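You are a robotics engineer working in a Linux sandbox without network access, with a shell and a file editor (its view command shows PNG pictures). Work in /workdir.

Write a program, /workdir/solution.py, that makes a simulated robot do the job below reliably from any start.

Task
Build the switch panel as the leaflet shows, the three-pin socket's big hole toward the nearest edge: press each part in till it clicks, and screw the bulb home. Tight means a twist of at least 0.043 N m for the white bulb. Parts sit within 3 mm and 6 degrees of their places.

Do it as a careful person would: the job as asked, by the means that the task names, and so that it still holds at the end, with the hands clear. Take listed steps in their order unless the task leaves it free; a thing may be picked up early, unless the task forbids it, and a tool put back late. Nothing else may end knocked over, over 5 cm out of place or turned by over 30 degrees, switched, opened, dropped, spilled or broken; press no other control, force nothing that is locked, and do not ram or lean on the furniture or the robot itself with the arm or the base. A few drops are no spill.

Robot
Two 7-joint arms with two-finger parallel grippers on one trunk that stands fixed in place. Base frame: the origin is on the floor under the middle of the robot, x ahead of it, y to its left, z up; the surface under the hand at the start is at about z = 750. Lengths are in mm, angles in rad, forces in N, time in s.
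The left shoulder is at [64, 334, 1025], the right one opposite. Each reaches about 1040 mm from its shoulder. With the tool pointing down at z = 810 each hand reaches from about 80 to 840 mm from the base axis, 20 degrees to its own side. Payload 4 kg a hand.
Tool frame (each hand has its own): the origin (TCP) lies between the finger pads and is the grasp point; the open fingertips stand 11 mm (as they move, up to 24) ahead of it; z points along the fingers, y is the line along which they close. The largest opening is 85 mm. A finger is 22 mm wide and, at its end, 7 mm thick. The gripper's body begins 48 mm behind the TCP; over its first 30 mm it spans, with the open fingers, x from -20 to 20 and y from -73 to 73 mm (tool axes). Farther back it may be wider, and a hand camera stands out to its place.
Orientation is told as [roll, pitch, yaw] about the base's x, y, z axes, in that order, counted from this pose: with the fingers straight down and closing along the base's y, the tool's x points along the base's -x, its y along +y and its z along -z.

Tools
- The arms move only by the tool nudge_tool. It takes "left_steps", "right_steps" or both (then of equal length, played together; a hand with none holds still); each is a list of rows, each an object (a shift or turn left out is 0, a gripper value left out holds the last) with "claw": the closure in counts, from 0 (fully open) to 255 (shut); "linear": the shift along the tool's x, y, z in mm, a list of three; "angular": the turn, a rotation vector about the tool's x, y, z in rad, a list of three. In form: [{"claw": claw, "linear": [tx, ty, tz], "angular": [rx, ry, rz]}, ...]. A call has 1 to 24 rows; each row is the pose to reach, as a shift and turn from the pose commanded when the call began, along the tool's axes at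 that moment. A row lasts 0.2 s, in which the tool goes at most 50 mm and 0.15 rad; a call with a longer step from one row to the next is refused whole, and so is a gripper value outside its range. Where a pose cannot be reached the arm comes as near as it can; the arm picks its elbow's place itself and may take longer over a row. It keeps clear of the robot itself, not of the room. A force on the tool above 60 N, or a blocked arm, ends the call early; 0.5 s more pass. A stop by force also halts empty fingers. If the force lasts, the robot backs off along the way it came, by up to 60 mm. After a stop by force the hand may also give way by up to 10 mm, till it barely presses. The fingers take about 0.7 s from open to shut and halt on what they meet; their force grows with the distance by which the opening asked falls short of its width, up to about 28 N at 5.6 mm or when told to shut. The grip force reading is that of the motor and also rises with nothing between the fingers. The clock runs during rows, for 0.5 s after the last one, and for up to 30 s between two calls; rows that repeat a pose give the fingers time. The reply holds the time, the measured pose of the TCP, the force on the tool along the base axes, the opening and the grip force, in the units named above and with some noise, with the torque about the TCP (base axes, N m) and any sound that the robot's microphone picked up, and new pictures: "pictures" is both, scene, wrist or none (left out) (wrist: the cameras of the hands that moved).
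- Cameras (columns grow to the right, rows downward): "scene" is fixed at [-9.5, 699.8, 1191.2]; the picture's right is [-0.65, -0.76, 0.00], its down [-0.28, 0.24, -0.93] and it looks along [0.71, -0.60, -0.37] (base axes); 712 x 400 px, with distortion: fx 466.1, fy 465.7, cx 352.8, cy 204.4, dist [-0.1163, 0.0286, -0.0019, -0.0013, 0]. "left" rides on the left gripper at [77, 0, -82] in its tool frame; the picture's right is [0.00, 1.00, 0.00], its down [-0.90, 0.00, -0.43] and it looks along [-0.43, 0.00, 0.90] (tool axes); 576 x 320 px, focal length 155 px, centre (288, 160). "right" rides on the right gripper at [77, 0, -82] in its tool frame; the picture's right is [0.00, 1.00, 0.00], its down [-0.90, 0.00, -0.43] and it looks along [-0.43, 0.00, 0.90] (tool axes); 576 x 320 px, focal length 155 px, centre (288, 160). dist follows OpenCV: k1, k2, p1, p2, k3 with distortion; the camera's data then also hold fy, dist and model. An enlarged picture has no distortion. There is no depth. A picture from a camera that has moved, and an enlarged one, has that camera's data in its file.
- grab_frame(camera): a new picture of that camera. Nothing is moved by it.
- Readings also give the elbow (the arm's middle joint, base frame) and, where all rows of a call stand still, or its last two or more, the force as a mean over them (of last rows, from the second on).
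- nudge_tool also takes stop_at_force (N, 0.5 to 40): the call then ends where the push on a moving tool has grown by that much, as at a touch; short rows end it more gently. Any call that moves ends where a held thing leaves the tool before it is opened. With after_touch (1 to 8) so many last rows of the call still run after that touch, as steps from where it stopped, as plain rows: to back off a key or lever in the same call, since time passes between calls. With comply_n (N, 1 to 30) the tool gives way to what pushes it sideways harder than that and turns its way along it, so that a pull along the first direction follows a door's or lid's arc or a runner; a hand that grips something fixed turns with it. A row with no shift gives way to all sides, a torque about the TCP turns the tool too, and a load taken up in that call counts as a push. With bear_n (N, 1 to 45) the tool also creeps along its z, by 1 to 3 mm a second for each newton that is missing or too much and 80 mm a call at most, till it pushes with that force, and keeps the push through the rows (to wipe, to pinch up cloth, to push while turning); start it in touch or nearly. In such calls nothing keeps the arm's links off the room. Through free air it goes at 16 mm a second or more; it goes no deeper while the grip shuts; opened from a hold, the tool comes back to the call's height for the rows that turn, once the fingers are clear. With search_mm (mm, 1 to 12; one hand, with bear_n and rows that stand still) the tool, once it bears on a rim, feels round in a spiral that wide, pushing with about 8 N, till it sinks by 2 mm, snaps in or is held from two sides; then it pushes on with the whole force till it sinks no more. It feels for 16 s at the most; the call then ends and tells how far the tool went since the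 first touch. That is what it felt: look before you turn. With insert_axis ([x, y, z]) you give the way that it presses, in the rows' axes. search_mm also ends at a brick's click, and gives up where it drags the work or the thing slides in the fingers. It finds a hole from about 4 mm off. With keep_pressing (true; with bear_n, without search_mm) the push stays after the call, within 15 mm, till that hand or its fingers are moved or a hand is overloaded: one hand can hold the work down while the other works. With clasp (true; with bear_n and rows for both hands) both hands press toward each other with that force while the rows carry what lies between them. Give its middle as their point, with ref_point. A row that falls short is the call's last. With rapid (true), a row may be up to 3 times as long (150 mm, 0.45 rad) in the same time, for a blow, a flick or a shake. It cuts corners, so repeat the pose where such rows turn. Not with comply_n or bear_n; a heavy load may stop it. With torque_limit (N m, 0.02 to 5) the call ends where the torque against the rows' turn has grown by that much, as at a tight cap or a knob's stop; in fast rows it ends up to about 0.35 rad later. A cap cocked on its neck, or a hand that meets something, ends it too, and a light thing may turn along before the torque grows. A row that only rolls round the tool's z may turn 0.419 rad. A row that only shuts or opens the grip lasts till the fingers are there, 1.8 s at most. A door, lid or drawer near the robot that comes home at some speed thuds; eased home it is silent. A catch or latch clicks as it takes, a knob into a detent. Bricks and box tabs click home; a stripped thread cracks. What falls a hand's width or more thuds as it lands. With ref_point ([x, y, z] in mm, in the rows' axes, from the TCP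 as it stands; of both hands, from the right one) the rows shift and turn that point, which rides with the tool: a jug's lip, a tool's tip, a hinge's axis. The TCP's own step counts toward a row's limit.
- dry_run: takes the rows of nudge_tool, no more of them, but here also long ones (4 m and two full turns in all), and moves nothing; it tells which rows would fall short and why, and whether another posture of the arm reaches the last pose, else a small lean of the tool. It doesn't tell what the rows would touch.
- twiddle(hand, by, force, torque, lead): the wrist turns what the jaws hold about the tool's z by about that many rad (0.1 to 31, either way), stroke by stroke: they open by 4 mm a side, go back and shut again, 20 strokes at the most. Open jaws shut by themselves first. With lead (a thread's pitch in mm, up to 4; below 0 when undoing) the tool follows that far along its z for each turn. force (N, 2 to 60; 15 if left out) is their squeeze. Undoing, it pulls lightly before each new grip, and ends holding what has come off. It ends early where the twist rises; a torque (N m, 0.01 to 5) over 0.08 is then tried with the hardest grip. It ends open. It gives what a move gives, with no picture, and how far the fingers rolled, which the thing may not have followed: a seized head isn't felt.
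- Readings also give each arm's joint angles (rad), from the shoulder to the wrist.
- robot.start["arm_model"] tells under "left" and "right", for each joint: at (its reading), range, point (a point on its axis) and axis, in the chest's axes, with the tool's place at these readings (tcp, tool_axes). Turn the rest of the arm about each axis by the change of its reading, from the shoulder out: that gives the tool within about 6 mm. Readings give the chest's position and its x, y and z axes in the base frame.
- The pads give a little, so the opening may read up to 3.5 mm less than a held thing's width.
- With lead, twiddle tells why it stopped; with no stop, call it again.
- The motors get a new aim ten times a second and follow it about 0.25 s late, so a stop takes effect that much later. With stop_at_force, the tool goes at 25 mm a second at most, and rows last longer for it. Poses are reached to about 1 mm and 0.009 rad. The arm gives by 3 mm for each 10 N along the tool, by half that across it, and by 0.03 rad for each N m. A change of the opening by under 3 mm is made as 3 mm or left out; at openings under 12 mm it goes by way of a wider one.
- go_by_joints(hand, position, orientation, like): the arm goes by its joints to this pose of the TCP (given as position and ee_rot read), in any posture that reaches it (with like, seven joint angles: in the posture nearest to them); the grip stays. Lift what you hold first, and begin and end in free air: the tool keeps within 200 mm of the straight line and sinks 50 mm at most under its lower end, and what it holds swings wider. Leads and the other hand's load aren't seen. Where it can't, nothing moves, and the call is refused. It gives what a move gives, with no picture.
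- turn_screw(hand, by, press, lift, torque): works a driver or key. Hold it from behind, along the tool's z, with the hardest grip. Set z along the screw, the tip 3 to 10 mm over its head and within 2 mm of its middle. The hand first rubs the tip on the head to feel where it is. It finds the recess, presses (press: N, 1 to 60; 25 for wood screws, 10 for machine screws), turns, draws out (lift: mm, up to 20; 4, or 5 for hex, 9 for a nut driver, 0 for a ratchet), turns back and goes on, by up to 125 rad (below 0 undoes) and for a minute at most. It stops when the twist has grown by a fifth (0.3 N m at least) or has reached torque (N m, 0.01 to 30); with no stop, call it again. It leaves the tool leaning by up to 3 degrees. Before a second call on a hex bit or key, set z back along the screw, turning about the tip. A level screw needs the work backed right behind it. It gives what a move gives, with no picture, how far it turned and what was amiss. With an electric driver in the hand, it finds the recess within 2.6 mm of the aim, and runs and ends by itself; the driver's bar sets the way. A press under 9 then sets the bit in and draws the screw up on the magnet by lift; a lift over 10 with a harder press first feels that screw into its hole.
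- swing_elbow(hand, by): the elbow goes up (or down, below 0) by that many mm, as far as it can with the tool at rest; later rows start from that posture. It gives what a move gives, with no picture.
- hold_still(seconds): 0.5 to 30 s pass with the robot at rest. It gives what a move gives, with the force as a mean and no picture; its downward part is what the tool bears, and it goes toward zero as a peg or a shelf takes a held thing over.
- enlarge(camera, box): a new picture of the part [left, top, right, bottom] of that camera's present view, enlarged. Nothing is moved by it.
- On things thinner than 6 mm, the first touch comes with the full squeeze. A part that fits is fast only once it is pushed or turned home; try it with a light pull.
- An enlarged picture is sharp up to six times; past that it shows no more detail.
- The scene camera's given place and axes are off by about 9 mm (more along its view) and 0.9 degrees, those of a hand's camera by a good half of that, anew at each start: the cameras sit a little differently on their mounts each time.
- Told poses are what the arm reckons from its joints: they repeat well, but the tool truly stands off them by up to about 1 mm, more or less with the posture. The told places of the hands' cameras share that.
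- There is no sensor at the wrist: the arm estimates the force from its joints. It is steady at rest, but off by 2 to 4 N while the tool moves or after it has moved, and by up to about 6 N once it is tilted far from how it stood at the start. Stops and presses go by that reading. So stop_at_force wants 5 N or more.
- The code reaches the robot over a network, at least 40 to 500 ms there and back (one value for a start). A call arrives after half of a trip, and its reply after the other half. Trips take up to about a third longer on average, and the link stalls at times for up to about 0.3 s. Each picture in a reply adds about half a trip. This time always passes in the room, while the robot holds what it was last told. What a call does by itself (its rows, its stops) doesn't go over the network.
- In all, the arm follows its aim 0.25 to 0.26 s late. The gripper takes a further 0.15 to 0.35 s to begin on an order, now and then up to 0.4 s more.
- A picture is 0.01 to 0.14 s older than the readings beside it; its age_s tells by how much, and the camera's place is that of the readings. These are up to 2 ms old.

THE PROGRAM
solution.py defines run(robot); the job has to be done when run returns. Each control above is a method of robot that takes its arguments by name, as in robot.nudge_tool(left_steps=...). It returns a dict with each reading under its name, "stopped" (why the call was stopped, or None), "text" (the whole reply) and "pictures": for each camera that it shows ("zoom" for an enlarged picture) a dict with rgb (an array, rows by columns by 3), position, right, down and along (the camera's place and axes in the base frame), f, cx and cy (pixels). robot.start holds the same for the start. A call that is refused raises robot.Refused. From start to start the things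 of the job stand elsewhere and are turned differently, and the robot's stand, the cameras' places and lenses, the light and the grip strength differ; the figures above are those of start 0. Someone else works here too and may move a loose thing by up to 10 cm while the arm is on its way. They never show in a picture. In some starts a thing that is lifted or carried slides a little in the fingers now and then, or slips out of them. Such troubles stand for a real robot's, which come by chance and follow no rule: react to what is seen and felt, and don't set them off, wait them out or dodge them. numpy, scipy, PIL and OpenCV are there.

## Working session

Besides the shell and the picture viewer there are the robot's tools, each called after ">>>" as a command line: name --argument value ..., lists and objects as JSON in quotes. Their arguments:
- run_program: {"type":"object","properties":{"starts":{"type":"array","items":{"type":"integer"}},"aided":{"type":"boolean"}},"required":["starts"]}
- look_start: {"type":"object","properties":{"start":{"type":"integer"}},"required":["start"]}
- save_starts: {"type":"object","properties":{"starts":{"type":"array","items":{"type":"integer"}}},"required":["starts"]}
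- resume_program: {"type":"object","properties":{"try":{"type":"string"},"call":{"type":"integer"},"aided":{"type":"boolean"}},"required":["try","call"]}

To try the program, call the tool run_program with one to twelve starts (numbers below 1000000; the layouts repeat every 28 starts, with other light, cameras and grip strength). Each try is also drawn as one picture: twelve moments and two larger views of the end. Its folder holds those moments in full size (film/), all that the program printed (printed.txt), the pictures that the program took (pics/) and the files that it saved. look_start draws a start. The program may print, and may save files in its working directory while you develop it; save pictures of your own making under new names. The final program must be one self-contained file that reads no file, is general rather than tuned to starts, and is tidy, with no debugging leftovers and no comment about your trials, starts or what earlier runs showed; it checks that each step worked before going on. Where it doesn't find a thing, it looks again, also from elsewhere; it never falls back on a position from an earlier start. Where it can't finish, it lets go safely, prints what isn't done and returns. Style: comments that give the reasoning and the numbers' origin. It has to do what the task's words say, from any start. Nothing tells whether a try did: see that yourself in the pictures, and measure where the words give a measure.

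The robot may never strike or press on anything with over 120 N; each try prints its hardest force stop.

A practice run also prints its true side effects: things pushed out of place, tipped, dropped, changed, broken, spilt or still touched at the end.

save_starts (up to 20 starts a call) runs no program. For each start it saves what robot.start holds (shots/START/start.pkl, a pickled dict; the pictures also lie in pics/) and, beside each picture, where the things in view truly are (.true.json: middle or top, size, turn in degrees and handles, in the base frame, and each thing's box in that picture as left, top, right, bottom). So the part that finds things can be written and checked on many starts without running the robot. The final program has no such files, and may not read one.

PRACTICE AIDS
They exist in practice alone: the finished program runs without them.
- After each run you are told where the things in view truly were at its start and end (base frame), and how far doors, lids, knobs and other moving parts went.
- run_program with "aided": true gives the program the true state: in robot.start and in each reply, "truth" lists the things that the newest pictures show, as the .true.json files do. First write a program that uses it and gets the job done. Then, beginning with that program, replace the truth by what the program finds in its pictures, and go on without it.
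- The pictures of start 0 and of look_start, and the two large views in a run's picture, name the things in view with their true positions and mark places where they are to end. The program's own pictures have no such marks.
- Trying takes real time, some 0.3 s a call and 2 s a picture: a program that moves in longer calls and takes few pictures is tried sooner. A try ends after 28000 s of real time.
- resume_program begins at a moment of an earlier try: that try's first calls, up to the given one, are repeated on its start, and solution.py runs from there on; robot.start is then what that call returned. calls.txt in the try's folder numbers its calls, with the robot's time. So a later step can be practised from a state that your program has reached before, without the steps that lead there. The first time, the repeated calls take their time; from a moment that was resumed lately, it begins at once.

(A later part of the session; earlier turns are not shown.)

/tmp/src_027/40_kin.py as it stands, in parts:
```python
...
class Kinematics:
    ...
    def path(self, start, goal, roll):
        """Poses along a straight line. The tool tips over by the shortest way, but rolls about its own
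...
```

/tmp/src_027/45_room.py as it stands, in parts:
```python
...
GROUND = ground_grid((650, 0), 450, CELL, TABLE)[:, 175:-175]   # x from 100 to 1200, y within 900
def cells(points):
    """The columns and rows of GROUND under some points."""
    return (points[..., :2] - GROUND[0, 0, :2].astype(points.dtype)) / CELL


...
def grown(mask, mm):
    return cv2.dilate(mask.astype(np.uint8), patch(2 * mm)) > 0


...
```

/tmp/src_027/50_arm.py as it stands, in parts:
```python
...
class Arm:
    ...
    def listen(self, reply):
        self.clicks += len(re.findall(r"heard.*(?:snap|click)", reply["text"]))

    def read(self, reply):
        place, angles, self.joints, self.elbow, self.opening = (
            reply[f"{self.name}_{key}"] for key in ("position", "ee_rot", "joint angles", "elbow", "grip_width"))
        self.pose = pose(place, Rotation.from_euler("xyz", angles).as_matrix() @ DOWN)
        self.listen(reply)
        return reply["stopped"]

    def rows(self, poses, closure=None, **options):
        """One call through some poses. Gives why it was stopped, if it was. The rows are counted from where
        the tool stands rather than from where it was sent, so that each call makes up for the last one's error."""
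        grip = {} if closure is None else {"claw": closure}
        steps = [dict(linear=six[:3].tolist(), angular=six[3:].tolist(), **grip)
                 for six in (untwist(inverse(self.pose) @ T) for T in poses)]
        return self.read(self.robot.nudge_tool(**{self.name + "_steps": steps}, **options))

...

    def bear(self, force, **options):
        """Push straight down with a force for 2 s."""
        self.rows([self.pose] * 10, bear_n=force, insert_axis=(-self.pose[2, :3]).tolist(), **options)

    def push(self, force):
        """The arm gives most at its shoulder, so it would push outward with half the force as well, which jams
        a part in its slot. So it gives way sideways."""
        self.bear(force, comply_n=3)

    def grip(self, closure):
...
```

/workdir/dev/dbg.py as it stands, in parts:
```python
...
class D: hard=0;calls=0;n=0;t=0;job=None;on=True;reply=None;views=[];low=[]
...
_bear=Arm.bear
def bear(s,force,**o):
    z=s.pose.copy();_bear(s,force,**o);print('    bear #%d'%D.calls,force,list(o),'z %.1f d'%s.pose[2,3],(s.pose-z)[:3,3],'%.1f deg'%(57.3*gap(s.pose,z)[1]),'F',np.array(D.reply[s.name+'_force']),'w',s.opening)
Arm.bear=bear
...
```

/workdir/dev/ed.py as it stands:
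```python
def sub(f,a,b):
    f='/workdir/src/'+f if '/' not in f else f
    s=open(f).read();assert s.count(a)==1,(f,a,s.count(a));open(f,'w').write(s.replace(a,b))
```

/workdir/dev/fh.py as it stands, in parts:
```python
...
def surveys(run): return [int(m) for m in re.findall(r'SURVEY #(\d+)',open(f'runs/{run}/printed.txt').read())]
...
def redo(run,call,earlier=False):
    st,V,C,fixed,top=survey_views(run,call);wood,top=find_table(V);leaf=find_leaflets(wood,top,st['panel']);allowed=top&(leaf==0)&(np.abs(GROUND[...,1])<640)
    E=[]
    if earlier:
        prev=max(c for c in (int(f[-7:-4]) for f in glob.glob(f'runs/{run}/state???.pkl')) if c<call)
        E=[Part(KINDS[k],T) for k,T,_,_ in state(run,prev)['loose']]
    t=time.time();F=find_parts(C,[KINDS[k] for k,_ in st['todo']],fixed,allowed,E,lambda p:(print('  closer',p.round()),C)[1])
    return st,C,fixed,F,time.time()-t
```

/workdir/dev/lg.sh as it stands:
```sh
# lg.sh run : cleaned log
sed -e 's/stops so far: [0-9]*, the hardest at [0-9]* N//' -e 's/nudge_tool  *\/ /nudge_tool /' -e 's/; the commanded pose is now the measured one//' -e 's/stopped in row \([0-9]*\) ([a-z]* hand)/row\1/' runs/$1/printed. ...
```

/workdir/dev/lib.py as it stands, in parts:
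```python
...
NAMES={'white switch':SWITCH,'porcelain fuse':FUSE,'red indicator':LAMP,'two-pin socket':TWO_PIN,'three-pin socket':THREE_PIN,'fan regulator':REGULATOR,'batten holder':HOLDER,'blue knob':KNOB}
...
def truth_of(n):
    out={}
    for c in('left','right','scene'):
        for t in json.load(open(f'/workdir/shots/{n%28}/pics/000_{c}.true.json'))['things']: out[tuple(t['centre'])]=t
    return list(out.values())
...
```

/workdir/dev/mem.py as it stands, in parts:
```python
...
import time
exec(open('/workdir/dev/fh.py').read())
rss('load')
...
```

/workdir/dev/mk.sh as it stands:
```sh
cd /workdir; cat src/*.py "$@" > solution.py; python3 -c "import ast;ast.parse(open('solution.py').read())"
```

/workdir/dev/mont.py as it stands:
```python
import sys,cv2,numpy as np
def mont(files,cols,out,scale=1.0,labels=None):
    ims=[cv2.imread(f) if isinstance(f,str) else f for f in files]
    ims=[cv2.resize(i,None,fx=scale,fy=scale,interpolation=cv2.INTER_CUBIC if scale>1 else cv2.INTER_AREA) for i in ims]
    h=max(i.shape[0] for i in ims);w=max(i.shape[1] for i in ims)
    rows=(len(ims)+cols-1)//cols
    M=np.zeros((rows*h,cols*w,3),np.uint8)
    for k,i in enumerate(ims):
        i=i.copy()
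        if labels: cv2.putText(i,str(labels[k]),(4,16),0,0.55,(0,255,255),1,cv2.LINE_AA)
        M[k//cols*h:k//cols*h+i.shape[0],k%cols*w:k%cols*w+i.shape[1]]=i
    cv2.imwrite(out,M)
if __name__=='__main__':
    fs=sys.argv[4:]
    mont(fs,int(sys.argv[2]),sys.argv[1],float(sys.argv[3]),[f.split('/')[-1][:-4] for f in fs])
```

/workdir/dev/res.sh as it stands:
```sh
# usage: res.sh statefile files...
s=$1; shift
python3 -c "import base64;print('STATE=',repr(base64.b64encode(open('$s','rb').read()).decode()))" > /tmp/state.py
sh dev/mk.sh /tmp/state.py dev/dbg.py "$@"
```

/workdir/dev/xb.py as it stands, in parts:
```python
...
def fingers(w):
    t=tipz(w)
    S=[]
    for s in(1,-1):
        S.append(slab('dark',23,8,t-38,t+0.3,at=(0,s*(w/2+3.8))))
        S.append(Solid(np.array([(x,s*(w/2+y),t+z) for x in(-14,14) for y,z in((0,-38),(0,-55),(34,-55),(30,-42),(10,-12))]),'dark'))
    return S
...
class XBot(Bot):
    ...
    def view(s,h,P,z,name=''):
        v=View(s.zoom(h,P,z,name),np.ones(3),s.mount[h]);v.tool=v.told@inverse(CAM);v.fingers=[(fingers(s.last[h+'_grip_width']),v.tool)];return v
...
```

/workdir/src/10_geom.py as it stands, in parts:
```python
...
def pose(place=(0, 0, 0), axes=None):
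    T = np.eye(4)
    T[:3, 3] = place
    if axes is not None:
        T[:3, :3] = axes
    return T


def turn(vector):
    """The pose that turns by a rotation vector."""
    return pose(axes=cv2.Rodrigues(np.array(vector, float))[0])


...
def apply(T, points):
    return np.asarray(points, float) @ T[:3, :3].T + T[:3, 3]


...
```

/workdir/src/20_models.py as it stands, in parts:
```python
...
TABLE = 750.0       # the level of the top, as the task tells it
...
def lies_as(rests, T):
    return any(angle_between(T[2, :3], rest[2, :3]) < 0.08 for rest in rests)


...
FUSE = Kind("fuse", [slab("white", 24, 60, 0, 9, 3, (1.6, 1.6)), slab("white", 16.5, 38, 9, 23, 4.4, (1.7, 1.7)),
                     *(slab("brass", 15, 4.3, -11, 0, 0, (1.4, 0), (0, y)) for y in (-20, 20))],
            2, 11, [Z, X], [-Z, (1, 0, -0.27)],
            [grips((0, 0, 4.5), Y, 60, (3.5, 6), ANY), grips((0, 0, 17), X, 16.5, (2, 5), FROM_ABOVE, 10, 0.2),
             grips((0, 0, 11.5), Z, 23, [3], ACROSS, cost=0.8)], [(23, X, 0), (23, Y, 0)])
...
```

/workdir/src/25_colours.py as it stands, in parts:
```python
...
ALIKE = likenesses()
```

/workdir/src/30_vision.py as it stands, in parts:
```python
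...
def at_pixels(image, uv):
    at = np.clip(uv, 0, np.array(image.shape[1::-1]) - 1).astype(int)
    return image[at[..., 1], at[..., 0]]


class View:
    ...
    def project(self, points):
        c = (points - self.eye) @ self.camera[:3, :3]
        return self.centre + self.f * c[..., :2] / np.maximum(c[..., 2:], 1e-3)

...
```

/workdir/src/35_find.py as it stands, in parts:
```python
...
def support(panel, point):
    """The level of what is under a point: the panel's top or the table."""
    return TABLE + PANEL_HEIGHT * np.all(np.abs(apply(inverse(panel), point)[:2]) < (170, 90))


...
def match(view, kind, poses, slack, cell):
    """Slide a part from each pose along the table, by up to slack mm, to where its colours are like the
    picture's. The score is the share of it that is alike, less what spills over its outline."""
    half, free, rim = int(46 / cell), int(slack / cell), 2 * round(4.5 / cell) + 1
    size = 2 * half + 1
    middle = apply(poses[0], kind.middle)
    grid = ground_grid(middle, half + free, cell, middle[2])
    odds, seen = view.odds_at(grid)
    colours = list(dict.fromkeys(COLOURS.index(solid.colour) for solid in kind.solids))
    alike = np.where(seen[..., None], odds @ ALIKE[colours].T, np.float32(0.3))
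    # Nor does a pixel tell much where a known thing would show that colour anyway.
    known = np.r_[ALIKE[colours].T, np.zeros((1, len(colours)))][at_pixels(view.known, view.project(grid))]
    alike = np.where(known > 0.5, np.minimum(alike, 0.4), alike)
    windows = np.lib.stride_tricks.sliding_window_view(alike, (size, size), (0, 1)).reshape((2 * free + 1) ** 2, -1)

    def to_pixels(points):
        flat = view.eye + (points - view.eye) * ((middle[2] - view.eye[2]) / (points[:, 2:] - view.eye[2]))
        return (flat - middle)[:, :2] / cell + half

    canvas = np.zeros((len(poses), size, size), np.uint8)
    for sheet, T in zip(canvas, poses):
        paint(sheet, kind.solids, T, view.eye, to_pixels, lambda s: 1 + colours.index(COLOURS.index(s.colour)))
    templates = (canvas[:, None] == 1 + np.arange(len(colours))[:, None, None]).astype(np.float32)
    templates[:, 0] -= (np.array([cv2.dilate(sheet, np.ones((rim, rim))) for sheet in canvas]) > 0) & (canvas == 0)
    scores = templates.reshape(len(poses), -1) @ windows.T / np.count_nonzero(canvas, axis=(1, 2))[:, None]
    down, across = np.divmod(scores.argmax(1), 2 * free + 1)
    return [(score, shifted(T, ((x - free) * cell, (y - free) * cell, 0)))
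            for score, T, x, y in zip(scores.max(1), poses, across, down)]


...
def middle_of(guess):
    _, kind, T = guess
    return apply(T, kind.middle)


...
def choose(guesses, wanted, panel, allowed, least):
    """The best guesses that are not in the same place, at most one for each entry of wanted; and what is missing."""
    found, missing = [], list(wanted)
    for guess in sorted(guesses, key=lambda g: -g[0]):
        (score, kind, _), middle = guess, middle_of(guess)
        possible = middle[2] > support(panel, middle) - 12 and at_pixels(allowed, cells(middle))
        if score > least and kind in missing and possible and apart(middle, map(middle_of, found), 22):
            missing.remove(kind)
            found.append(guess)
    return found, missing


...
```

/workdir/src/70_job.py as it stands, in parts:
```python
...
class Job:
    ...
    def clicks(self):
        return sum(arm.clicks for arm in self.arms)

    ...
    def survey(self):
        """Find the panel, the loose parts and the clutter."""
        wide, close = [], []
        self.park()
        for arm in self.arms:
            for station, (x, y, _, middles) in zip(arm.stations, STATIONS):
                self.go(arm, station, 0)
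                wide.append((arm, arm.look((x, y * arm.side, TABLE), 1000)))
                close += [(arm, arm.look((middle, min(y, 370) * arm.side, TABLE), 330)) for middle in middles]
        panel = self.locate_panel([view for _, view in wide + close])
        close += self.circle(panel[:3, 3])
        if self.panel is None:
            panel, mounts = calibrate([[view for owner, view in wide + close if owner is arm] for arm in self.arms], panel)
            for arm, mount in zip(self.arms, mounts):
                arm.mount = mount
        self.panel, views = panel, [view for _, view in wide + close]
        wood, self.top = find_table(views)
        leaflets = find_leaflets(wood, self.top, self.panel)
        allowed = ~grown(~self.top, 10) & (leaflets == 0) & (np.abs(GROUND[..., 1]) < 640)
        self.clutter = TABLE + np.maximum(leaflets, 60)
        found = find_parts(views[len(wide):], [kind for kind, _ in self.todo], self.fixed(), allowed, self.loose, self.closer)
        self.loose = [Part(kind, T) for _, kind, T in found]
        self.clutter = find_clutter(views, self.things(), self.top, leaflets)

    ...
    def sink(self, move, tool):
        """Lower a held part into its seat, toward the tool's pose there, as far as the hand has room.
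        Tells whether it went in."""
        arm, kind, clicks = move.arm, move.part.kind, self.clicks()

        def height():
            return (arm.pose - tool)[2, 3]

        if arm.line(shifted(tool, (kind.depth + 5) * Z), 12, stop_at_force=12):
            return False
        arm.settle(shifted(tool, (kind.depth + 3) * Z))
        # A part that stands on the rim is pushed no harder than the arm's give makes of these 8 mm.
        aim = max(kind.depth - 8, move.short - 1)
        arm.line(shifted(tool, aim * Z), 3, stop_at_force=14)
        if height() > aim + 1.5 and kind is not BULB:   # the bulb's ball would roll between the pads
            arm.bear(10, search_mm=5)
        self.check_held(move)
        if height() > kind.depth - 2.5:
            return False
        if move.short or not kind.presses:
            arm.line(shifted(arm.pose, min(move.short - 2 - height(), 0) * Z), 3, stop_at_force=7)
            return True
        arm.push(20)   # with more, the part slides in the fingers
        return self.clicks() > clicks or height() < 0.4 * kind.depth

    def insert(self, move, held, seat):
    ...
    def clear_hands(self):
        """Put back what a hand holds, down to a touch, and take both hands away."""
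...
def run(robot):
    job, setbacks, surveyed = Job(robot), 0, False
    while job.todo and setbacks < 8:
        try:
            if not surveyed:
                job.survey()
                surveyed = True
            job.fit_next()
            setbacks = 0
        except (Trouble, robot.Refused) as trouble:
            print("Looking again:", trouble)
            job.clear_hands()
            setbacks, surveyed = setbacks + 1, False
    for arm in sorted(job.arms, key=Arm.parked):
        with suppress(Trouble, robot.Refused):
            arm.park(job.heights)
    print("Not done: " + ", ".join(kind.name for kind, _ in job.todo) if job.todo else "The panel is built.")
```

```bash
cd /workdir && for r in 49 51; do echo "=== $r"; sh dev/lg.sh 027_start$r 150 | grep -A9 "DRAG green" | grep -v "see_part\|refit"| head -32; done; for r in 41 51; do sh dev/lg.sh 027_start$r 210 | grep -B4 -A4 "come up" | cut -c1-210; done
```

```text
=== 49
  t=1427 #640 DRAG green plug right [ 821.2 -346.   758.7] 19 [-91.9 -77.1   0. ]
    line #642 9 z 802.9 err [0.2 1.  0.7] 0.1 deg F [-0.7  0.5  1.9] w 0.0
    line #643 8 z 794.4 err [ 0.6 -0.2  2.2] 0.2 deg F [-1.2  0.8  3.4] w 0.0
    line #644 20 z 792.6 err [-1.   0.3 -1.8] 0.3 deg F [-0.7  1.2  1.6] w 0.0
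  t=1446 #645 green plug right [ 728.9 -422.9  758.7] 0 > 0 [387.8  -3.9 759. ] w 36 short 0.0 cost 3.4  slack 16
--
  t=1514 #692 DRAG green plug right [ 811.1 -360.3  759. ] 19 [-40.   69.3   0. ]
    line #695 9 z 801.7 err [-0.7  0.3 -0.8] 0.2 deg F [-1.5  0.1  2.3] w 0.0
    line #696 8 z 794.4 err [-0.2 -0.3  1.9] 0.3 deg F [-1.4  0.9  4.4] w 0.0
    line #697 20 z 793.4 err [-0.1  0.1 -1. ] 0.1 deg F [-0.5  0.7  0.2] w 0.0
  t=1550 #698 green plug right [ 770.8 -291.2  759. ] 20 > 19 [ 494.  -355.5  759. ] w 36 short 0.0 cost 3.9  slack 16
=== 51
  t=1067 #553 DRAG green plug right [ 848.6 -199.3  758.8] 29 [-75.2 -27.4   0. ]
    line #555 9 z 802.1 err [ 0.   0.1 -0.2] 0.3 deg F [ 0.4 -0.2  0.1] w 0.0
    line #556 8 z 793.7 err [ 0.  -0.3  1.4] 0.4 deg F [ 1.1 -0.3  2.5] w 0.0
    line #557 20 z 793.5 err [ 0.3  0.1 -0.2] 0.3 deg F [ 0.9  0.9 -0.4] w 0.0
  t=1082 #558 green plug right [ 773.7 -226.9  758.8] 19 > 19 [ 573.8 -330.1  759. ] w 36 short 0.0 cost 3.7  slack 16
--
  t=1138 #605 DRAG green plug right [ 812.4 -212.5  758.9] 19 [-40.  -69.3   0. ]
    line #608 9 z 803.1 err [ 0.5 -0.4  0.7] 0.2 deg F [ 0.2 -0.6  0.1] w 0.0
    line #609 8 z 793.9 err [0.  0.2 1.5] 0.4 deg F [ 0.6 -1.9  3. ] w 0.0
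    line #610 20 z 793.1 err [ 0.  -0.1 -0.8] 0.2 deg F [-0.3  0.8 -0.8] w 0.0
  t=1171 #611 green plug right [ 772.4 -281.7  758.9] 20 > 19 [ 578.2 -330.1  759. ] w 36 short 0.0 cost 3.6  slack 16
    fit6 see_part q 0.94 [600.9 237.4 761.6] [ 0.2  0.4 -0.1 -0.1  0.1 -0.4] E [ 0.4  0.5 -0.4] -39
    line #73 9 z 774.5 err [-0.1  0.4 -0.3] 0.3 deg F [0.2 2.  2.1] w 76.8
      #75 nudge_tool row3: the held thing left the tool
    line #75 20 z 804.7 err [ 0.2 -0.4 -0.3] 0.2 deg F [-1.3  0.  -0.1] w 8.5
Looking again: the fuse doesn't come up
      #77 nudge_tool row3: force
    line #77 7 z 799.6 err [ 0.4  0.1 26.6] 0.1 deg F [-3.  -0.2  0.9] w 0.0
    fit7 refit q 0.97 [605.  -22.6 792. ] [ 0.3  0.2 -0.   0.  -0.  -0. ] E [0.  0.4 0.5] -0
  SURVEY #122 17 missing [] low [('black plug', [577.0, -449.0, 763.0], 0.52), ('two-pin socket', [435.0, -304.0, 766.0], 0.51)]
    fit71 see_part q 0.85 [446.2 115.9 761.2] [-0.   0.5 -0.2  0.1  0.1 -0.2] E [ 0.1 -0.1 -1. ] 0
    line #287 9 z 776.2 err [-0.3 -1.1 -0.2] 0.3 deg F [-1.   1.7  2.2] w 73.6
      #289 nudge_tool row4: the held thing left the tool
    line #289 20 z 806.3 err [-0.8  0.3 -0.2] 0.0 deg F [1.6 0.9 0.7] w 39.2
Looking again: the white switch doesn't come up
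      #291 nudge_tool row3: force
    line #291 7 z 800.6 err [ 0.   0.3 26.1] 0.0 deg F [0.8 1.5 2.3] w 0.0
    fit72 refit q 0.87 [595.6  61.  792. ] [ 0.5 -0.2  0.  -0.  -0.   0.1] E [-0.4 -0.   0.5] -0
  SURVEY #336 11 missing [] low [('white switch', [486.0, 506.0, 762.0], 0.32)]
```

```bash
cd /workdir && python3 - <<'E'
exec(open('dev/ed.py').read())
sub('50_arm.py','''    def bear(self, force, **options):
        """Push straight down with a force for 2 s."""
        self.rows([self.pose] * 10, bear_n=force, insert_axis=(-self.pose[2, :3]).tolist(), **options)

    def push(self, force):
        """The arm gives most at its shoulder, so it would push outward with half the force as well, which jams
        a part in its slot. So it gives way sideways."""
        self.bear(force, comply_n=3)
''','''    def bear(self, force, wiggle=0.0, **options):
        """Push straight down with a force for 2 s, or for 4 s while turning twice to and fro about the vertical."""
        up = self.pose[2, :3]
        angles = wiggle * np.sin(np.linspace(0, 4 * np.pi, 21)[1:]) if wiggle else np.zeros(10)
        self.rows([self.pose @ turn(up * a) for a in angles], bear_n=force, insert_axis=(-up).tolist(), **options)

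    def push(self, force, wiggle=0.0):
        """The arm gives most at its shoulder, so it would push outward with half the force as well, which jams
        a part in its slot. So it gives way sideways."""
        self.bear(force, wiggle, comply_n=3)
''')
sub('50_arm.py','''        self.listen(reply)
        return reply["stopped"]
''','''        self.listen(reply)
        if "left the tool" in (reply["stopped"] or ""):
            self.load = None
        return reply["stopped"]
''')
sub('70_job.py','''        if height() > kind.depth - 2.5:
            return False
''','''        # Sunk farther aside than the 5 mm of the search, it has slid off its seat's edge.
        if self.clicks() == clicks and (height() > kind.depth - 2.5 or np.hypot(*(arm.pose - tool)[:2, 3]) > 6):
            return False
''')
sub('70_job.py','''        arm.push(20)   # with more, the part slides in the fingers
        return self.clicks() > clicks or height() < 0.4 * kind.depth
''','''        # With over 20 N the part slides in the fingers. Pins have play for 2 degrees, so one that sticks is wiggled.
        for wiggle in (0, 0.05):
            arm.push(20, wiggle)
            if self.clicks() > clicks or height() < 0.4 * kind.depth:
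                return True
        return False
''')
sub('/workdir/dev/dbg.py','''def bear(s,force,**o):
    z=s.pose.copy();_bear(s,force,**o);print('    bear #%d'%D.calls,force,list(o),''','''def bear(s,force,wiggle=0,**o):
    z=s.pose.copy();_bear(s,force,wiggle,**o);print('    bear #%d'%D.calls,force,'WIGGLE' if wiggle else list(o),''')
E
ls runs/027_start44/state* runs/027_start40/state* | tr '\n' ' '; sh dev/lg.sh 027_start40 150 | sed -n '90,125p' | grep -v see_held; cat dev/x1.py
```

```text
runs/027_start40/state046.pkl runs/027_start40/state069.pkl runs/027_start40/state105.pkl runs/027_start40/state214.pkl runs/027_start40/state261.pkl runs/027_start40/state308.pkl runs/027_start40/state361.pkl runs/027_start40/state410.pkl runs/027_start40/state462.pkl runs/027_start40/state510.pkl runs/027_start44/state047.pkl runs/027_start44/state070.pkl runs/027_start44/state099.pkl runs/027_start44/state140.pkl runs/027_start44/state166.pkl runs/027_start44/state190.pkl runs/027_start44/state206.pkl runs/027_start44/state229.pkl runs/027_start44/state252.pkl runs/027_start44/state293.pkl runs/027_start44/state335.pkl runs/027_start44/state372.pkl runs/027_start44/state409.pkl runs/027_start44/state425.pkl runs/027_start44/state450.pkl runs/027_start44/state467.pkl runs/027_start44/state498.pkl runs/027_start44/state580.pkl runs/027_start44/state598.pkl runs/027_start44/state643.pkl     fit54 see_panel q 0.87 [626.4 -35.7 791.9] [-0.3  0.  -0.1  0.  -0.   0. ] E [-0.6  0.3  0.5] 0
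    line #144  z 833.3 err [-0.2 -0.2  0.1] 0.2 deg F [ 0.9  0.7 -0.6] w 60.0
    line #145 14 z 827.4 err [ 1.2 -1.2  3.5] 0.4 deg F [1.3 0.4 4.6] w 60.0
      #146 nudge_tool the left tool went since the first touch: [-0.3, 0.4, -0.5]
    bear #146 10 ['search_mm'] z 826.9 d [-0.3  0.4 -0.5] 0.8 deg F [ 1.6 -0.8  6.2] w 60.0
      #147 nudge_tool row3: force
    line #147 7 z 826.9 err [-0.1  0.1  4. ] 0.1 deg F [1.9 0.  1.4] w 60.0
    fit55 see_panel q 0.90 [626.  -35.4 791.2] [-0.4  0.3 -0.8  0.1 -0.   0.2] E [-1.  -0.3 -0.3] 0
    line #153 6 z 853.3 err [0.4 0.1 1.7] 0.4 deg F [ 2.9 -0.2  4.3] w 0.0
    bear #154 20 ['comply_n'] z 853.0 d [ 0.2 -0.4 -0.3] 1.1 deg F [-0.4  1.3 18.9] w 0.0
    bear #155 30 ['comply_n'] z 852.8 d [-0.2  1.5 -0.2] 1.0 deg F [-0.8  2.  30.1] w 0.0
    bear #156 40 ['comply_n'] z 852.3 d [-0.3  1.2 -0.5] 1.5 deg F [ 0.5  1.3 39.6] w 0.0
    pressed left 2
    fit56 see_panel q 0.98 [625.8 -34.1 791.7] [-0.2  1.2 -0.3  0.   0.  -0.1] E [-1.2  0.9  0.2] 0
    line #162 6 z 853.9 err [-0.3  0.3  0.4] 0.3 deg F [ 0.8 -1.5  1.5] w 0.0
    bear #163 20 ['comply_n'] z 853.4 d [ 0.9  0.5 -0.5] 2.1 deg F [-0.2  0.7 19.7] w 0.0
    bear #164 30 ['comply_n'] z 852.8 d [ 0.5  0.8 -0.6] 2.7 deg F [ 1.   0.8 29.9] w 0.0
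    bear #165 40 ['comply_n'] z 852.5 d [ 0.3  0.5 -0.3] 1.5 deg F [ 1.   0.2 39.5] w 0.0
    pressed left 5v
    fit57 see_panel q 0.89 [625.8 -34.1 791.6] [-0.   0.  -0.4  0.   0.  -0. ] E [-1.2  0.9  0.1] 0
    fit58 see_seated q 0.00 [648.7  75.7 812.7] [-0. -0. -0.  0. -0. -0.] E [-1.3  6.7  2.7] 0
Looking again: the fuse isn't in its place
    fit59 refit q 0.93 [626.6 -34.7 792. ] [ 0.8 -0.5  0.   0.  -0.   0.1] E [-0.4  0.3  0.5] 0
  SURVEY #214 16 missing [] low [('batten holder', [374.0, -417.0, 762.0], 0.51), ('white switch', [669.0, 377.0, 762.0], 0.47), ('fuse', [202.0, 500.
  NEW [('white switch', [669.0, 377.0, 762.0], 0.19), ('fuse', [202.0, 500.0, 772.0], 0.77)]
  t=472 #214 fuse left [202.3 499.6 772. ] 25v > 20 (-104, 42, 13) w 16.5 short 0.0 cost 1.0  slack 16
    fit60 see_part q 0.00 [202.5 499.4 772. ] [ 0.2 -0.2  0.   0.   0.  -0. ] 
    fit61 see_part q 0.02 [205.2 499.5 772. ] [-0.  -0.1  0.   0.   0.1  0.2] 
def hook(j):
    def fn():
        for p in sorted(j.loose,key=lambda p:p.kind is not GREEN_PLUG):
            for rep in range(1):
                a=p.pose.copy();print('DRAG',p.kind.name,a[:3,3])
                try:
                    arm,tool,shift=plan_drag(j.arms,p,j.heights(p),j.top);print(arm.name,_ln(tool),shift)
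                    j.drag(p);print('   moved',(p.pose-a)[:3,3],'turn %.0f'%(57.3*gap(p.pose,a)[1]),'F',D.reply[arm.name+'_force'])
                except Trouble as t: print('   TROUBLE',t)
        j.todo=[]
    j.fit_next=fn
PAD_OUT=0
```

```bash
cd /workdir && sed -n '164,171p' runs/027_start40/calls.txt | cut -c1-120; cat > dev/x2.py <<'E'
def hook(j):
    p=min((p for p in j.loose if p.kind is FUSE),key=lambda p:np.linalg.norm(p.pose[:2,3]-(773,400)));p.pose=j.panel@pose((-104,42,19))
    del j.survey;D.calls=168
    fn=j.fit_next
    def g():
        fn()
        if j.todo[0][0] is not FUSE: j.todo=[]
    j.fit_next=g
PAD_OUT=0
E
sh dev/res.sh runs/027_start40/state105.pkl dev/x2.py
```

```text
164 395.4 s nudge_tool
165 398.4 s nudge_tool
166 400.2 s nudge_tool
167 400.6 s enlarge
168 401.2 s enlarge
169 402.9 s nudge_tool
170 404.9 s nudge_tool
171 410.6 s nudge_tool
```

>>> resume_program --try "027_start40" --call 166 --aided true

```text
start 40: the program ran to its end; ended at 703 s after 118 calls; force stops 0; side effects: none; picture: runs/028_start40/film.png
truly, at the start (base frame, mm): switch panel box middle [629.0, -37.0, 777.0], turned -81.0 degrees; white switch middle [422.0, 153.0, 762.0], turned 34.0 degrees; white switch middle [669.0, 377.0, 762.0], turned 109.0 degrees; white switch middle [718.0, 208.0, 762.0], turned 102.0 degrees; white switch middle [498.0, 223.0, 762.0], turned 16.0 degrees; white switch middle [465.0, 25.0, 762.0], turned 60.0 degrees; white switch middle [355.0, 262.0, 762.0], turned -180.0 degrees; porcelain fuse middle [679.0, 276.0, 762.0], turned 73.0 degrees; porcelain fuse middle [579.0, 334.0, 762.0], turned -62.0 degrees; porcelain fuse middle [775.0, 405.0, 762.0], turned 76.0 degrees; red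 indicator middle [709.0, -462.0, 762.0], turned -9.0 degrees; two-pin socket middle [597.0, -389.0, 762.0], turned -96.0 degrees; three-pin socket middle [386.0, -248.0, 762.0], turned -142.0 degrees; fan regulator middle [793.0, -264.0, 767.0], turned 172.0 degrees; batten holder middle [373.0, -417.0, 772.0], turned -49.0 degrees; blue knob middle [308.0, -254.0, 758.0], turned 71.0 degrees
truly, at the end (base frame, mm): switch panel box middle [627.0, -35.0, 777.0], turned -80.0 degrees; white switch middle [422.0, 153.0, 762.0], turned 34.0 degrees; white switch middle [669.0, 377.0, 762.0], turned 109.0 degrees; white switch middle [718.0, 208.0, 762.0], turned 102.0 degrees; white switch middle [498.0, 223.0, 762.0], turned 16.0 degrees; white switch middle [465.0, 25.0, 762.0], turned 60.0 degrees; white switch middle [355.0, 262.0, 762.0], turned -180.0 degrees; porcelain fuse middle [642.0, 115.0, 811.0], turned 100.0 degrees; porcelain fuse middle [657.0, 33.0, 811.0], turned 100.0 degrees; porcelain fuse middle [649.0, 74.0, 811.0], turned 100.0 degrees; red indicator middle [709.0, -462.0, 762.0], turned -9.0 degrees; two-pin socket middle [597.0, -389.0, 762.0], turned -96.0 degrees; three-pin socket middle [386.0, -248.0, 762.0], turned -142.0 degrees; fan regulator middle [793.0, -264.0, 767.0], turned 172.0 degrees; batten holder middle [373.0, -417.0, 772.0], turned -49.0 degrees; blue knob middle [308.0, -254.0, 758.0], turned 71.0 degrees
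    EXAMINE #233 [192.8 513.  764. ] 2 [('fuse', 0.2, [186.0, 535.0, 743.0], 5), ('fuse', 0.17, [183.0, 534.0, 742.0], 18)]
    EXAMINE #237 [776.3 130.3 764. ] 2 [('fuse', 0.27, [790.0, 114.0, 752.0], 3), ('fuse', 0.25, [789.0, 114.0, 751.0], 6)]
    EXAMINE #242 [777.2  78.1 764. ] 2 [('fuse', 0.3, [789.0, 95.0, 754.0], 2), ('fuse', 0.28, [789.0, 94.0, 754.0], 1)]
    EXAMINE #247 [192.9 553.6 764. ] 2 [('fuse', 0.13, [179.0, 536.0, 740.0], 8), ('fuse', 0.12, [180.0, 538.0, 739.0], 8)]
    EXAMINE #253 [193.1 594.3 764. ] 2 [('fuse', 0.1, [177.0, 576.0, 738.0], 15), ('fuse', 0.09, [179.0, 577.0, 742.0], 9)]
    EXAMINE #258 [ 780.3 -158.6  764. ] 2 [('fuse', 0.12, [790.0, -179.0, 749.0], 36), ('fuse', 0.1, [791.0, -180.0, 750.0], 25)]
    EXAMINE #262 [ 779.4 -101.7  764. ] 2 [('fuse', 0.14, [789.0, -112.0, 761.0], 0), ('fuse', 0.14, [792.0, -113.0, 753.0], 6)]
  SURVEY #262 16 missing [] low [('fuse', [649.0, 72.0, 811.0], 0.28)]
  NEW [('white switch', [669.0, 376.0, 762.0], 0.19)]
  t=641 #262 fuse left [648.6  72.3 810.6] 0 > 29 (-104, 42, 13) w 60 short 4.5 cost 1.3  slack 16
    fit2 see_part q 0.97 [648.3  72.3 810.5] [-0.3  0.  -0.1 -0.4  0.1  0.6] E [-1.1  0.4 -0.3] 0
    line #267 9 z 830.7 err [-0.1 -0.4  0.7] 0.3 deg F [1.6 0.  1.7] w 76.3
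    fit3 see_held q 0.78 [648.2  75.2 851. ] [-1.1  0.6 -0.2  0.2 -0.1  0.1] E [-0.8  0.2 -1. ] 0
    fit4 see_held q 0.86 [648.1  75.7 851. ] [-1.2  1.2 -0.3  1.9  0.1  0.2] E [-0.9  0.5 -1. ] 0
    fit5 see_panel q 0.91 [625.7 -35.  791.7] [-0.9 -0.4 -0.3  0.  -0.  -0. ] E [-1.2 -0.   0.2] 0
    line #274  z 838.5 err [0.1 0.1 0.5] 0.1 deg F [ 2.7 -0.8 -0.1] w 60.0
    line #275 14 z 830.4 err [-0.3 -0.4  2.9] 0.2 deg F [ 0.6 -0.2  5.1] w 60.0
      #276 nudge_tool the left tool went since the first touch: [0.2, 0.1, -3.2] / stopped in row 10 (left hand): it sank and bears again, or is held from two sides; the commanded pose is now the measured one
    bear #276 10 ['search_mm'] z 827.3 d [ 0.3  0.  -3.1] 0.5 deg F [1.5 0.7 0.5] w 60.0
    line #277 7 z 827.3 err [0.  0.  0.8] 0.1 deg F [0.8 1.5 3.4] w 60.0
    fit6 see_panel q 0.88 [626.4 -35.1 791.3] [ 0.7 -0.1 -0.7  0.1  0.   0. ] E [-0.6 -0.1 -0.2] 0
      #283 nudge_tool stopped in row 5 (left hand): force
    line #283 6 z 856.6 err [0.4 0.1 5. ] 0.5 deg F [ 0.9 -0.3  1.9] w 0.0
      #284 nudge_tool heard: snap
    bear #284 20 ['comply_n'] z 851.9 d [ 0.1  0.5 -4.7] 0.6 deg F [-2.5  2.1 20. ] w 0.0
    pressed left 0
The panel is built.
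real 211
```

```bash
cd /workdir && head -12 runs/028_start40/printed.txt | cut -c1-200; python3 dev/mont.py /tmp/m.png 2 0.62 $(ls runs/028_start40/e*.jpg)
```

```text
    fit1 refit q 0.93 [626.6 -34.7 792. ] [-0.2  1.6 -0.   0.  -0.   0.2] E [-0.4  0.3  0.5] 0
    EXAMINE #216 [649.9  73.5 817. ] 2 [('fuse', 0.28, [649.0, 72.0, 811.0], 30), ('fuse', 0.28, [648.0, 72.0, 811.0], 30)]
    EXAMINE #222 [ 374.7 -417.7  772. ] 2 [('batten holder', 0.8, [374.0, -417.0, 763.0], 0), ('batten holder', 0.78, [374.0, -417.0, 763.0], 0)]
    EXAMINE #228 [789.8 631.4 764.9] 2 [('fuse', 0.21, [797.0, 639.0, 750.0], 33), ('fuse', 0.19, [809.0, 619.0, 762.0], 0)]
    EXAMINE #233 [192.8 513.  764. ] 2 [('fuse', 0.2, [186.0, 535.0, 743.0], 5), ('fuse', 0.17, [183.0, 534.0, 742.0], 18)]
    EXAMINE #237 [776.3 130.3 764. ] 2 [('fuse', 0.27, [790.0, 114.0, 752.0], 3), ('fuse', 0.25, [789.0, 114.0, 751.0], 6)]
    EXAMINE #242 [777.2  78.1 764. ] 2 [('fuse', 0.3, [789.0, 95.0, 754.0], 2), ('fuse', 0.28, [789.0, 94.0, 754.0], 1)]
    EXAMINE #247 [192.9 553.6 764. ] 2 [('fuse', 0.13, [179.0, 536.0, 740.0], 8), ('fuse', 0.12, [180.0, 538.0, 739.0], 8)]
    EXAMINE #253 [193.1 594.3 764. ] 2 [('fuse', 0.1, [177.0, 576.0, 738.0], 15), ('fuse', 0.09, [179.0, 577.0, 742.0], 9)]
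    EXAMINE #258 [ 780.3 -158.6  764. ] 2 [('fuse', 0.12, [790.0, -179.0, 749.0], 36), ('fuse', 0.1, [791.0, -180.0, 750.0], 25)]
    EXAMINE #262 [ 779.4 -101.7  764. ] 2 [('fuse', 0.14, [789.0, -112.0, 761.0], 0), ('fuse', 0.14, [792.0, -113.0, 753.0], 6)]
  SURVEY #262 16 missing [] low [('fuse', [649.0, 72.0, 811.0], 0.28)]
```

View /tmp/m.png

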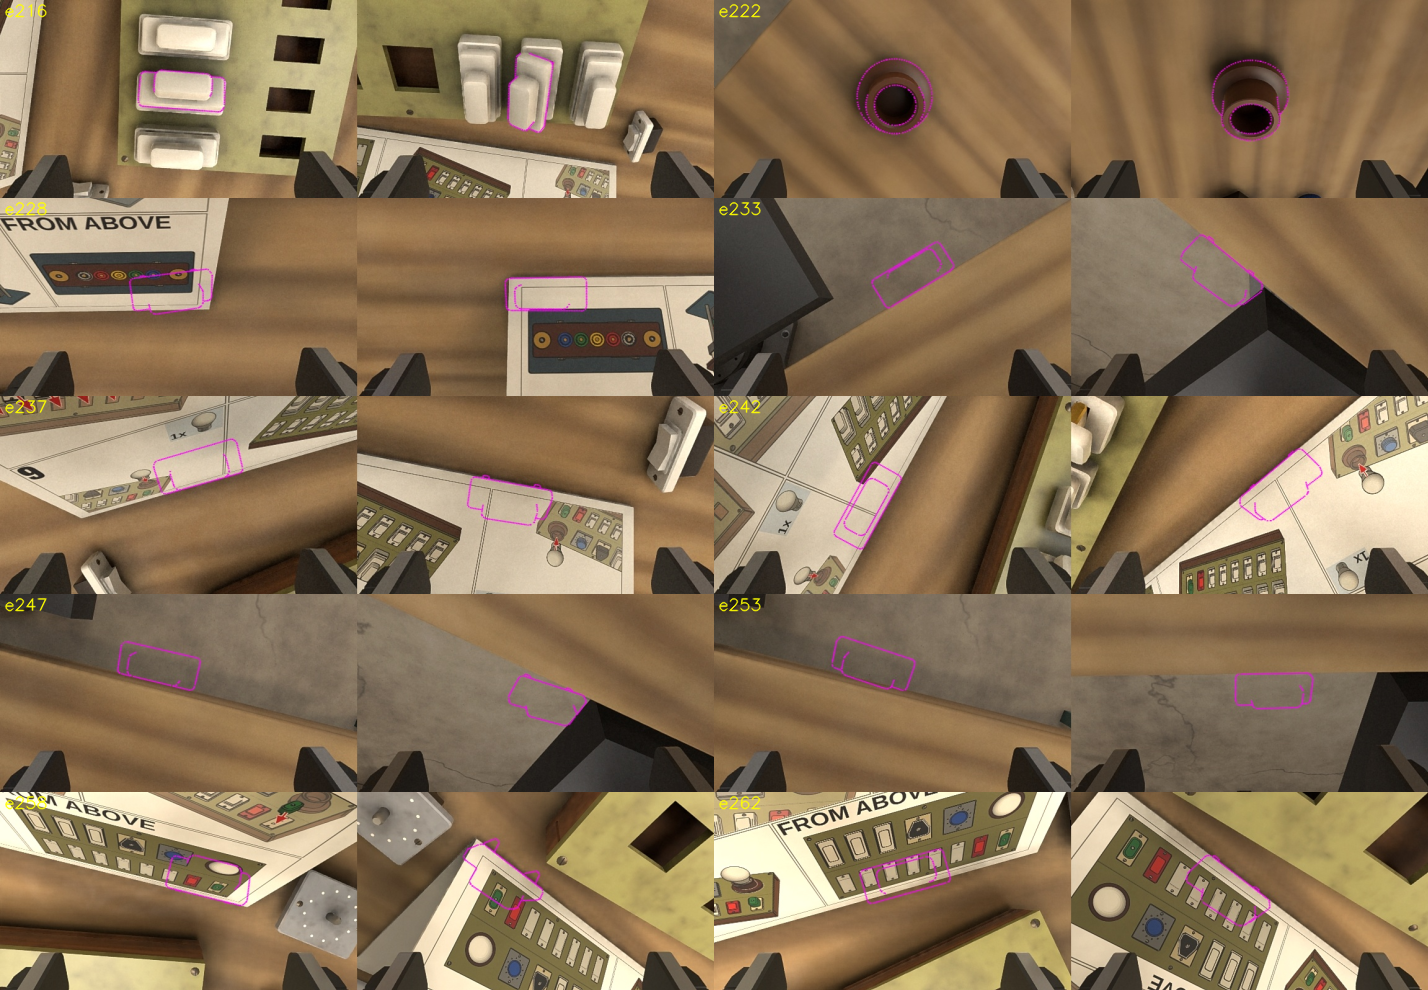

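```bash
cd /workdir && python3 - <<'E'
exec(open('dev/ed.py').read())
sub('35_find.py','''    # Nor does a pixel tell much where a known thing would show that colour anyway.
    known = np.r_[ALIKE[colours].T, np.zeros((1, len(colours)))][at_pixels(view.known, view.project(grid))]
    alike = np.where(known > 0.5, np.minimum(alike, 0.4), alike)
''','''    # Nor does a pixel tell much where a known thing would show that colour anyway. The last layer is the spill.
    known = np.r_[ALIKE[colours].T, np.zeros((1, len(colours)))][at_pixels(view.known, view.project(grid))] > 0.5
    alike = np.dstack([np.where(known, np.minimum(alike, 0.5), alike), -alike[..., 0] * ~known[..., 0]])
''')
sub('35_find.py','''    templates = (canvas[:, None] == 1 + np.arange(len(colours))[:, None, None]).astype(np.float32)
    templates[:, 0] -= (np.array([cv2.dilate(sheet, np.ones((rim, rim))) for sheet in canvas]) > 0) & (canvas == 0)
''','''    templates = (canvas[:, None] == 1 + np.arange(len(colours) + 1)[:, None, None]).astype(np.float32)
    templates[:, -1] = (np.array([cv2.dilate(sheet, np.ones((rim, rim))) for sheet in canvas]) > 0) & (canvas == 0)
''')
sub('35_find.py','''        (score, kind, _), middle = guess, middle_of(guess)
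        possible = middle[2] > support(panel, middle) - 12 and at_pixels(allowed, cells(middle))
''','''        (score, kind, T), middle = guess, middle_of(guess)
        sunk = middle[2] < support(panel, middle) - 12 or apply(T, kind.points)[:, 2].min() < TABLE - 5
        possible = not sunk and at_pixels(allowed, cells(middle))
''')
sub('70_job.py','''        allowed = ~grown(~self.top, 10) & (leaflets == 0) & (np.abs(GROUND[..., 1]) < 640)
''','''        # The table's front face passes for 25 mm more of its top, and a leaflet's foot hangs a little over the wood.
        allowed = ~grown(~self.top, 30) & ~grown(leaflets > 0, 8) & (np.abs(GROUND[..., 1]) < 640)
''')
sub('/workdir/dev/fh.py','allowed=top&(leaf==0)&','allowed=~grown(~top,30)&~grown(leaf>0,8)&')
E
cat > /tmp/t.py <<'E'
exec(open('dev/fh.py').read())
for run in sorted(os.path.basename(d) for d in glob.glob('runs/02[57]_*') if glob.glob(d+'/state04*'))[int(sys.argv[1])::2]:
    st,C,fixed,F,t=redo(run,surveys(run)[0]);tr=[x for x in truth_of(int(run[9:])) if x['name'] in NAMES];bad=[]
    for x in tr:
        m=[np.linalg.norm(middle_of(g)-x['centre']) for g in F if g[1] is NAMES[x['name']]]
        if min(m,default=99)>5: bad.append((x['name'],x['centre'],round(min(m,default=99))))
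    print(run,len(F),'%.0fs'%t,'low',[(k.name,round(float(s),2)) for s,k,T in F if s<.58],'tilted',[k.name for s,k,T in F if not lies_as(k.steady,T)],bad,flush=True)
E
export OMP_NUM_THREADS=1 OPENBLAS_NUM_THREADS=1; python3 /tmp/t.py 0 > /tmp/o0 & python3 /tmp/t.py 1 > /tmp/o1; wait; cat /tmp/o0 /tmp/o1
```

```text
025_start14 18 11s low [('fuse', 0.55)] tilted [] []
025_start18 18 13s low [('white switch', 0.57)] tilted [] []
025_start20 18 13s low [] tilted [] []
  closer [626. 483. 764.]
  closer [ 511. -349.  764.]
  closer [ 561. -350.  764.]
  closer [ 606. -231.  764.]
  closer [ 620. -260.  764.]
  closer [ 631. -215.  764.]
  closer [794.  77. 764.]
  closer [ 854. -162.  764.]
  closer [ 887. -150.  764.]
  closer [ 904. -171.  764.]
025_start22 18 48s low [('white switch', 0.55), ('fan regulator', 0.52), ('three-pin socket', 0.31)] tilted ['three-pin socket'] []
025_start24 18 16s low [('black plug', 0.57)] tilted [] []
  closer [ 691. -524.  764.]
  closer [ 452. -210.  764.]
  closer [ 566. -325.  764.]
  closer [199. 513. 764.]
  closer [786. 595. 764.]
  closer [639.  36. 806.]
  closer [198. 595. 764.]
  closer [198. 554. 764.]
  closer [642.  -5. 806.]
  closer [867. 131. 764.]
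027_start26 18 39s low [('two-pin socket', 0.5), ('bulb', 0.28)] tilted [] []
027_start32 18 23s low [('black plug', 0.57)] tilted [] []
  closer [ 580. -448.  764.]
  closer [ 434. -301.  764.]
  closer [196. 513. 764.]
  closer [786. 620. 764.]
  closer [196. 554. 764.]
  closer [197. 595. 764.]
  closer [194. 441. 764.]
  closer [681. 504. 764.]
  closer [200. 200. 764.]
  closer [200. 243. 764.]
027_start41 18 30s low [('black plug', 0.51), ('two-pin socket', 0.47)] tilted [] []
027_start44 18 15s low [] tilted [] []
  closer [ 467. -149.  764.]
  closer [ 445. -162.  764.]
  closer [ 573. -375.  764.]
  closer [645.  93. 806.]
  closer [639. 134. 806.]
  closer [677. 549. 764.]
  closer [786.  35. 764.]
  closer [834. 241. 764.]
  closer [ 847. -207.  764.]
  closer [ 876. -201.  764.]
027_start49 18 41s low [('black plug', 0.44), ('two-pin socket', 0.41)] tilted ['two-pin socket'] [('two-pin socket', [561.0, -378.0, 762.0], 6)]
025_start17 18 16s low [] tilted [] []
  closer [ 407. -376.  764.]
  closer [836. 620. 764.]
  closer [420. -83. 806.]
  closer [ 414. -126.  806.]
  closer [ 869. -286.  764.]
  closer [ 973. -271.  764.]
  closer [872. 156. 764.]
  closer [901. 161. 764.]
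  closer [ 934. -279.  764.]
  closer [931. 160. 764.]
025_start19 18 32s low [('two-pin socket', 0.53)] tilted [] []
  closer [ 463. -151.  764.]
  closer [ 574. -375.  764.]
  closer [647.  93. 806.]
  closer [639. 134. 806.]
  closer [831. 243. 764.]
  closer [680. 548. 764.]
  closer [ 850. -208.  764.]
  closer [ 821. -208.  764.]
  closer [ 882. -203.  764.]
  closer [695. 598. 764.]
025_start21 18 32s low [('black plug', 0.53), ('two-pin socket', 0.4)] tilted [] []
025_start23 18 16s low [('three-pin socket', 0.56)] tilted [] []
025_start25 18 12s low [] tilted [] []
  closer [ 675. -301.  764.]
  closer [ 805. -290.  764.]
  closer [680. 505. 764.]
  closer [686. 539. 764.]
  closer [695. 587. 764.]
  closer [ 648. -243.  764.]
  closer [ 953. -317.  764.]
027_start27 18 24s low [('three-pin socket', 0.58), ('black plug', 0.46)] tilted ['green plug', 'black plug'] []
  closer [ 383. -424.  764.]
  closer [ 364. -409.  764.]
  closer [191. 442. 764.]
  closer [679. 506. 764.]
  closer [198. 233. 764.]
  closer [201. 200. 764.]
  closer [678. 618. 764.]
  closer [194. 376. 764.]
  closer [192. 410. 764.]
  closer [205.  59. 764.]
027_start40 18 33s low [('black plug', 0.57), ('white switch', 0.57), ('batten holder', 0.54)] tilted [] []
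  closer [637. 452. 764.]
  closer [ 863. -150.  764.]
  closer [864. 295. 764.]
  closer [ 924. -152.  764.]
  closer [ 957. -156.  764.]
  closer [ 984. -159.  764.]
  closer [ 893. -173.  764.]
  closer [ 943. -181.  764.]
  closer [ 972. -186.  764.]
027_start42 18 28s low [('fan regulator', 0.57), ('fuse', 0.53)] tilted [] []
027_start48 18 13s low [] tilted [] []
  closer [485. 517. 764.]
  closer [641. 141. 806.]
  closer [ 856. -162.  764.]
  closer [ 906. -169.  764.]
  closer [ 932. -173.  764.]
  closer [849. 289. 764.]
  closer [ 925. -205.  764.]
  closer [ 887. -196.  764.]
  closer [517. 201. 806.]
  closer [890. 303. 764.]
027_start51 18 33s low [('black plug', 0.56), ('white switch', 0.44)] tilted [] []
```

```bash
cd /workdir && for f in runs/01[89]*/printed.txt runs/02*/printed.txt; do grep -B1 -A2 "left the tool" $f | grep -E "left the tool|Looking" | cut -c1-130 | sed "s|^|$(echo $f | cut -d/ -f2) |"; done | grep Looking
```

```text
023_start15 Looking again: the three-pin socket doesn't come up
023_start15 Looking again: the left arm was stopped on its way: stopped in row 21 (left hand): the held thing left the tool; the commanded pos
023_start15 Looking again: the left arm was stopped on its way: stopped in row 14 (left hand): the held thing left the tool; the commanded pos
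023_start15 Looking again: the right arm was stopped on its way: stopped in row 5 (right hand): the held thing left the tool; the commanded po
023_start5 Looking again: the left arm was stopped on its way: stopped in row 12 (left hand): the held thing left the tool; the commanded pos
023_start6 Looking again: the right arm was stopped on its way: stopped in row 5 (right hand): the held thing left the tool; the commanded po
023_start6 Looking again: the right arm was stopped on its way: stopped in row 7 (right hand): the held thing left the tool; the commanded po
023_start7 Looking again: the right arm was stopped on its way: stopped in row 15 (right hand): the held thing left the tool; the commanded p
025_start19 Looking again: the left arm was stopped on its way: stopped in row 7 (left hand): the held thing left the tool; the commanded pose
025_start20 Looking again: the right arm was stopped on its way: stopped in row 5 (right hand): the held thing left the tool; the commanded po
025_start24 Looking again: the left arm was stopped on its way: stopped in row 13 (left hand): the held thing left the tool; the commanded pos
025_start24 Looking again: the right arm was stopped on its way: stopped in row 4 (right hand): the held thing left the tool; the commanded po
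025_start25 Looking again: the right arm was stopped on its way: stopped in row 6 (right hand): the held thing left the tool; the commanded po
025_start25 Looking again: the right arm was stopped on its way: stopped in row 4 (right hand): the held thing left the tool; the commanded po
025_start25 Looking again: the red indicator doesn't come up
027_start41 Looking again: the fuse doesn't come up
027_start48 Looking again: the left arm was stopped on its way: stopped in row 5 (left hand): the held thing left the tool; the commanded pose
027_start48 Looking again: the right arm was stopped on its way: stopped in row 9 (right hand): the held thing left the tool; the commanded po
027_start51 Looking again: the white switch doesn't come up
```

```bash
cd /workdir && python3 - <<'E'
exec(open('dev/ed.py').read())
sub('70_job.py','''            print("Looking again:", trouble)
            job.clear_hands()
''','''            print("Looking again:", trouble)
            with suppress(robot.Refused):
                job.clear_hands()
''')
E
sh dev/mk.sh dev/dbg.py; cp -r src /tmp/src_029
```

```text
(no output)
```

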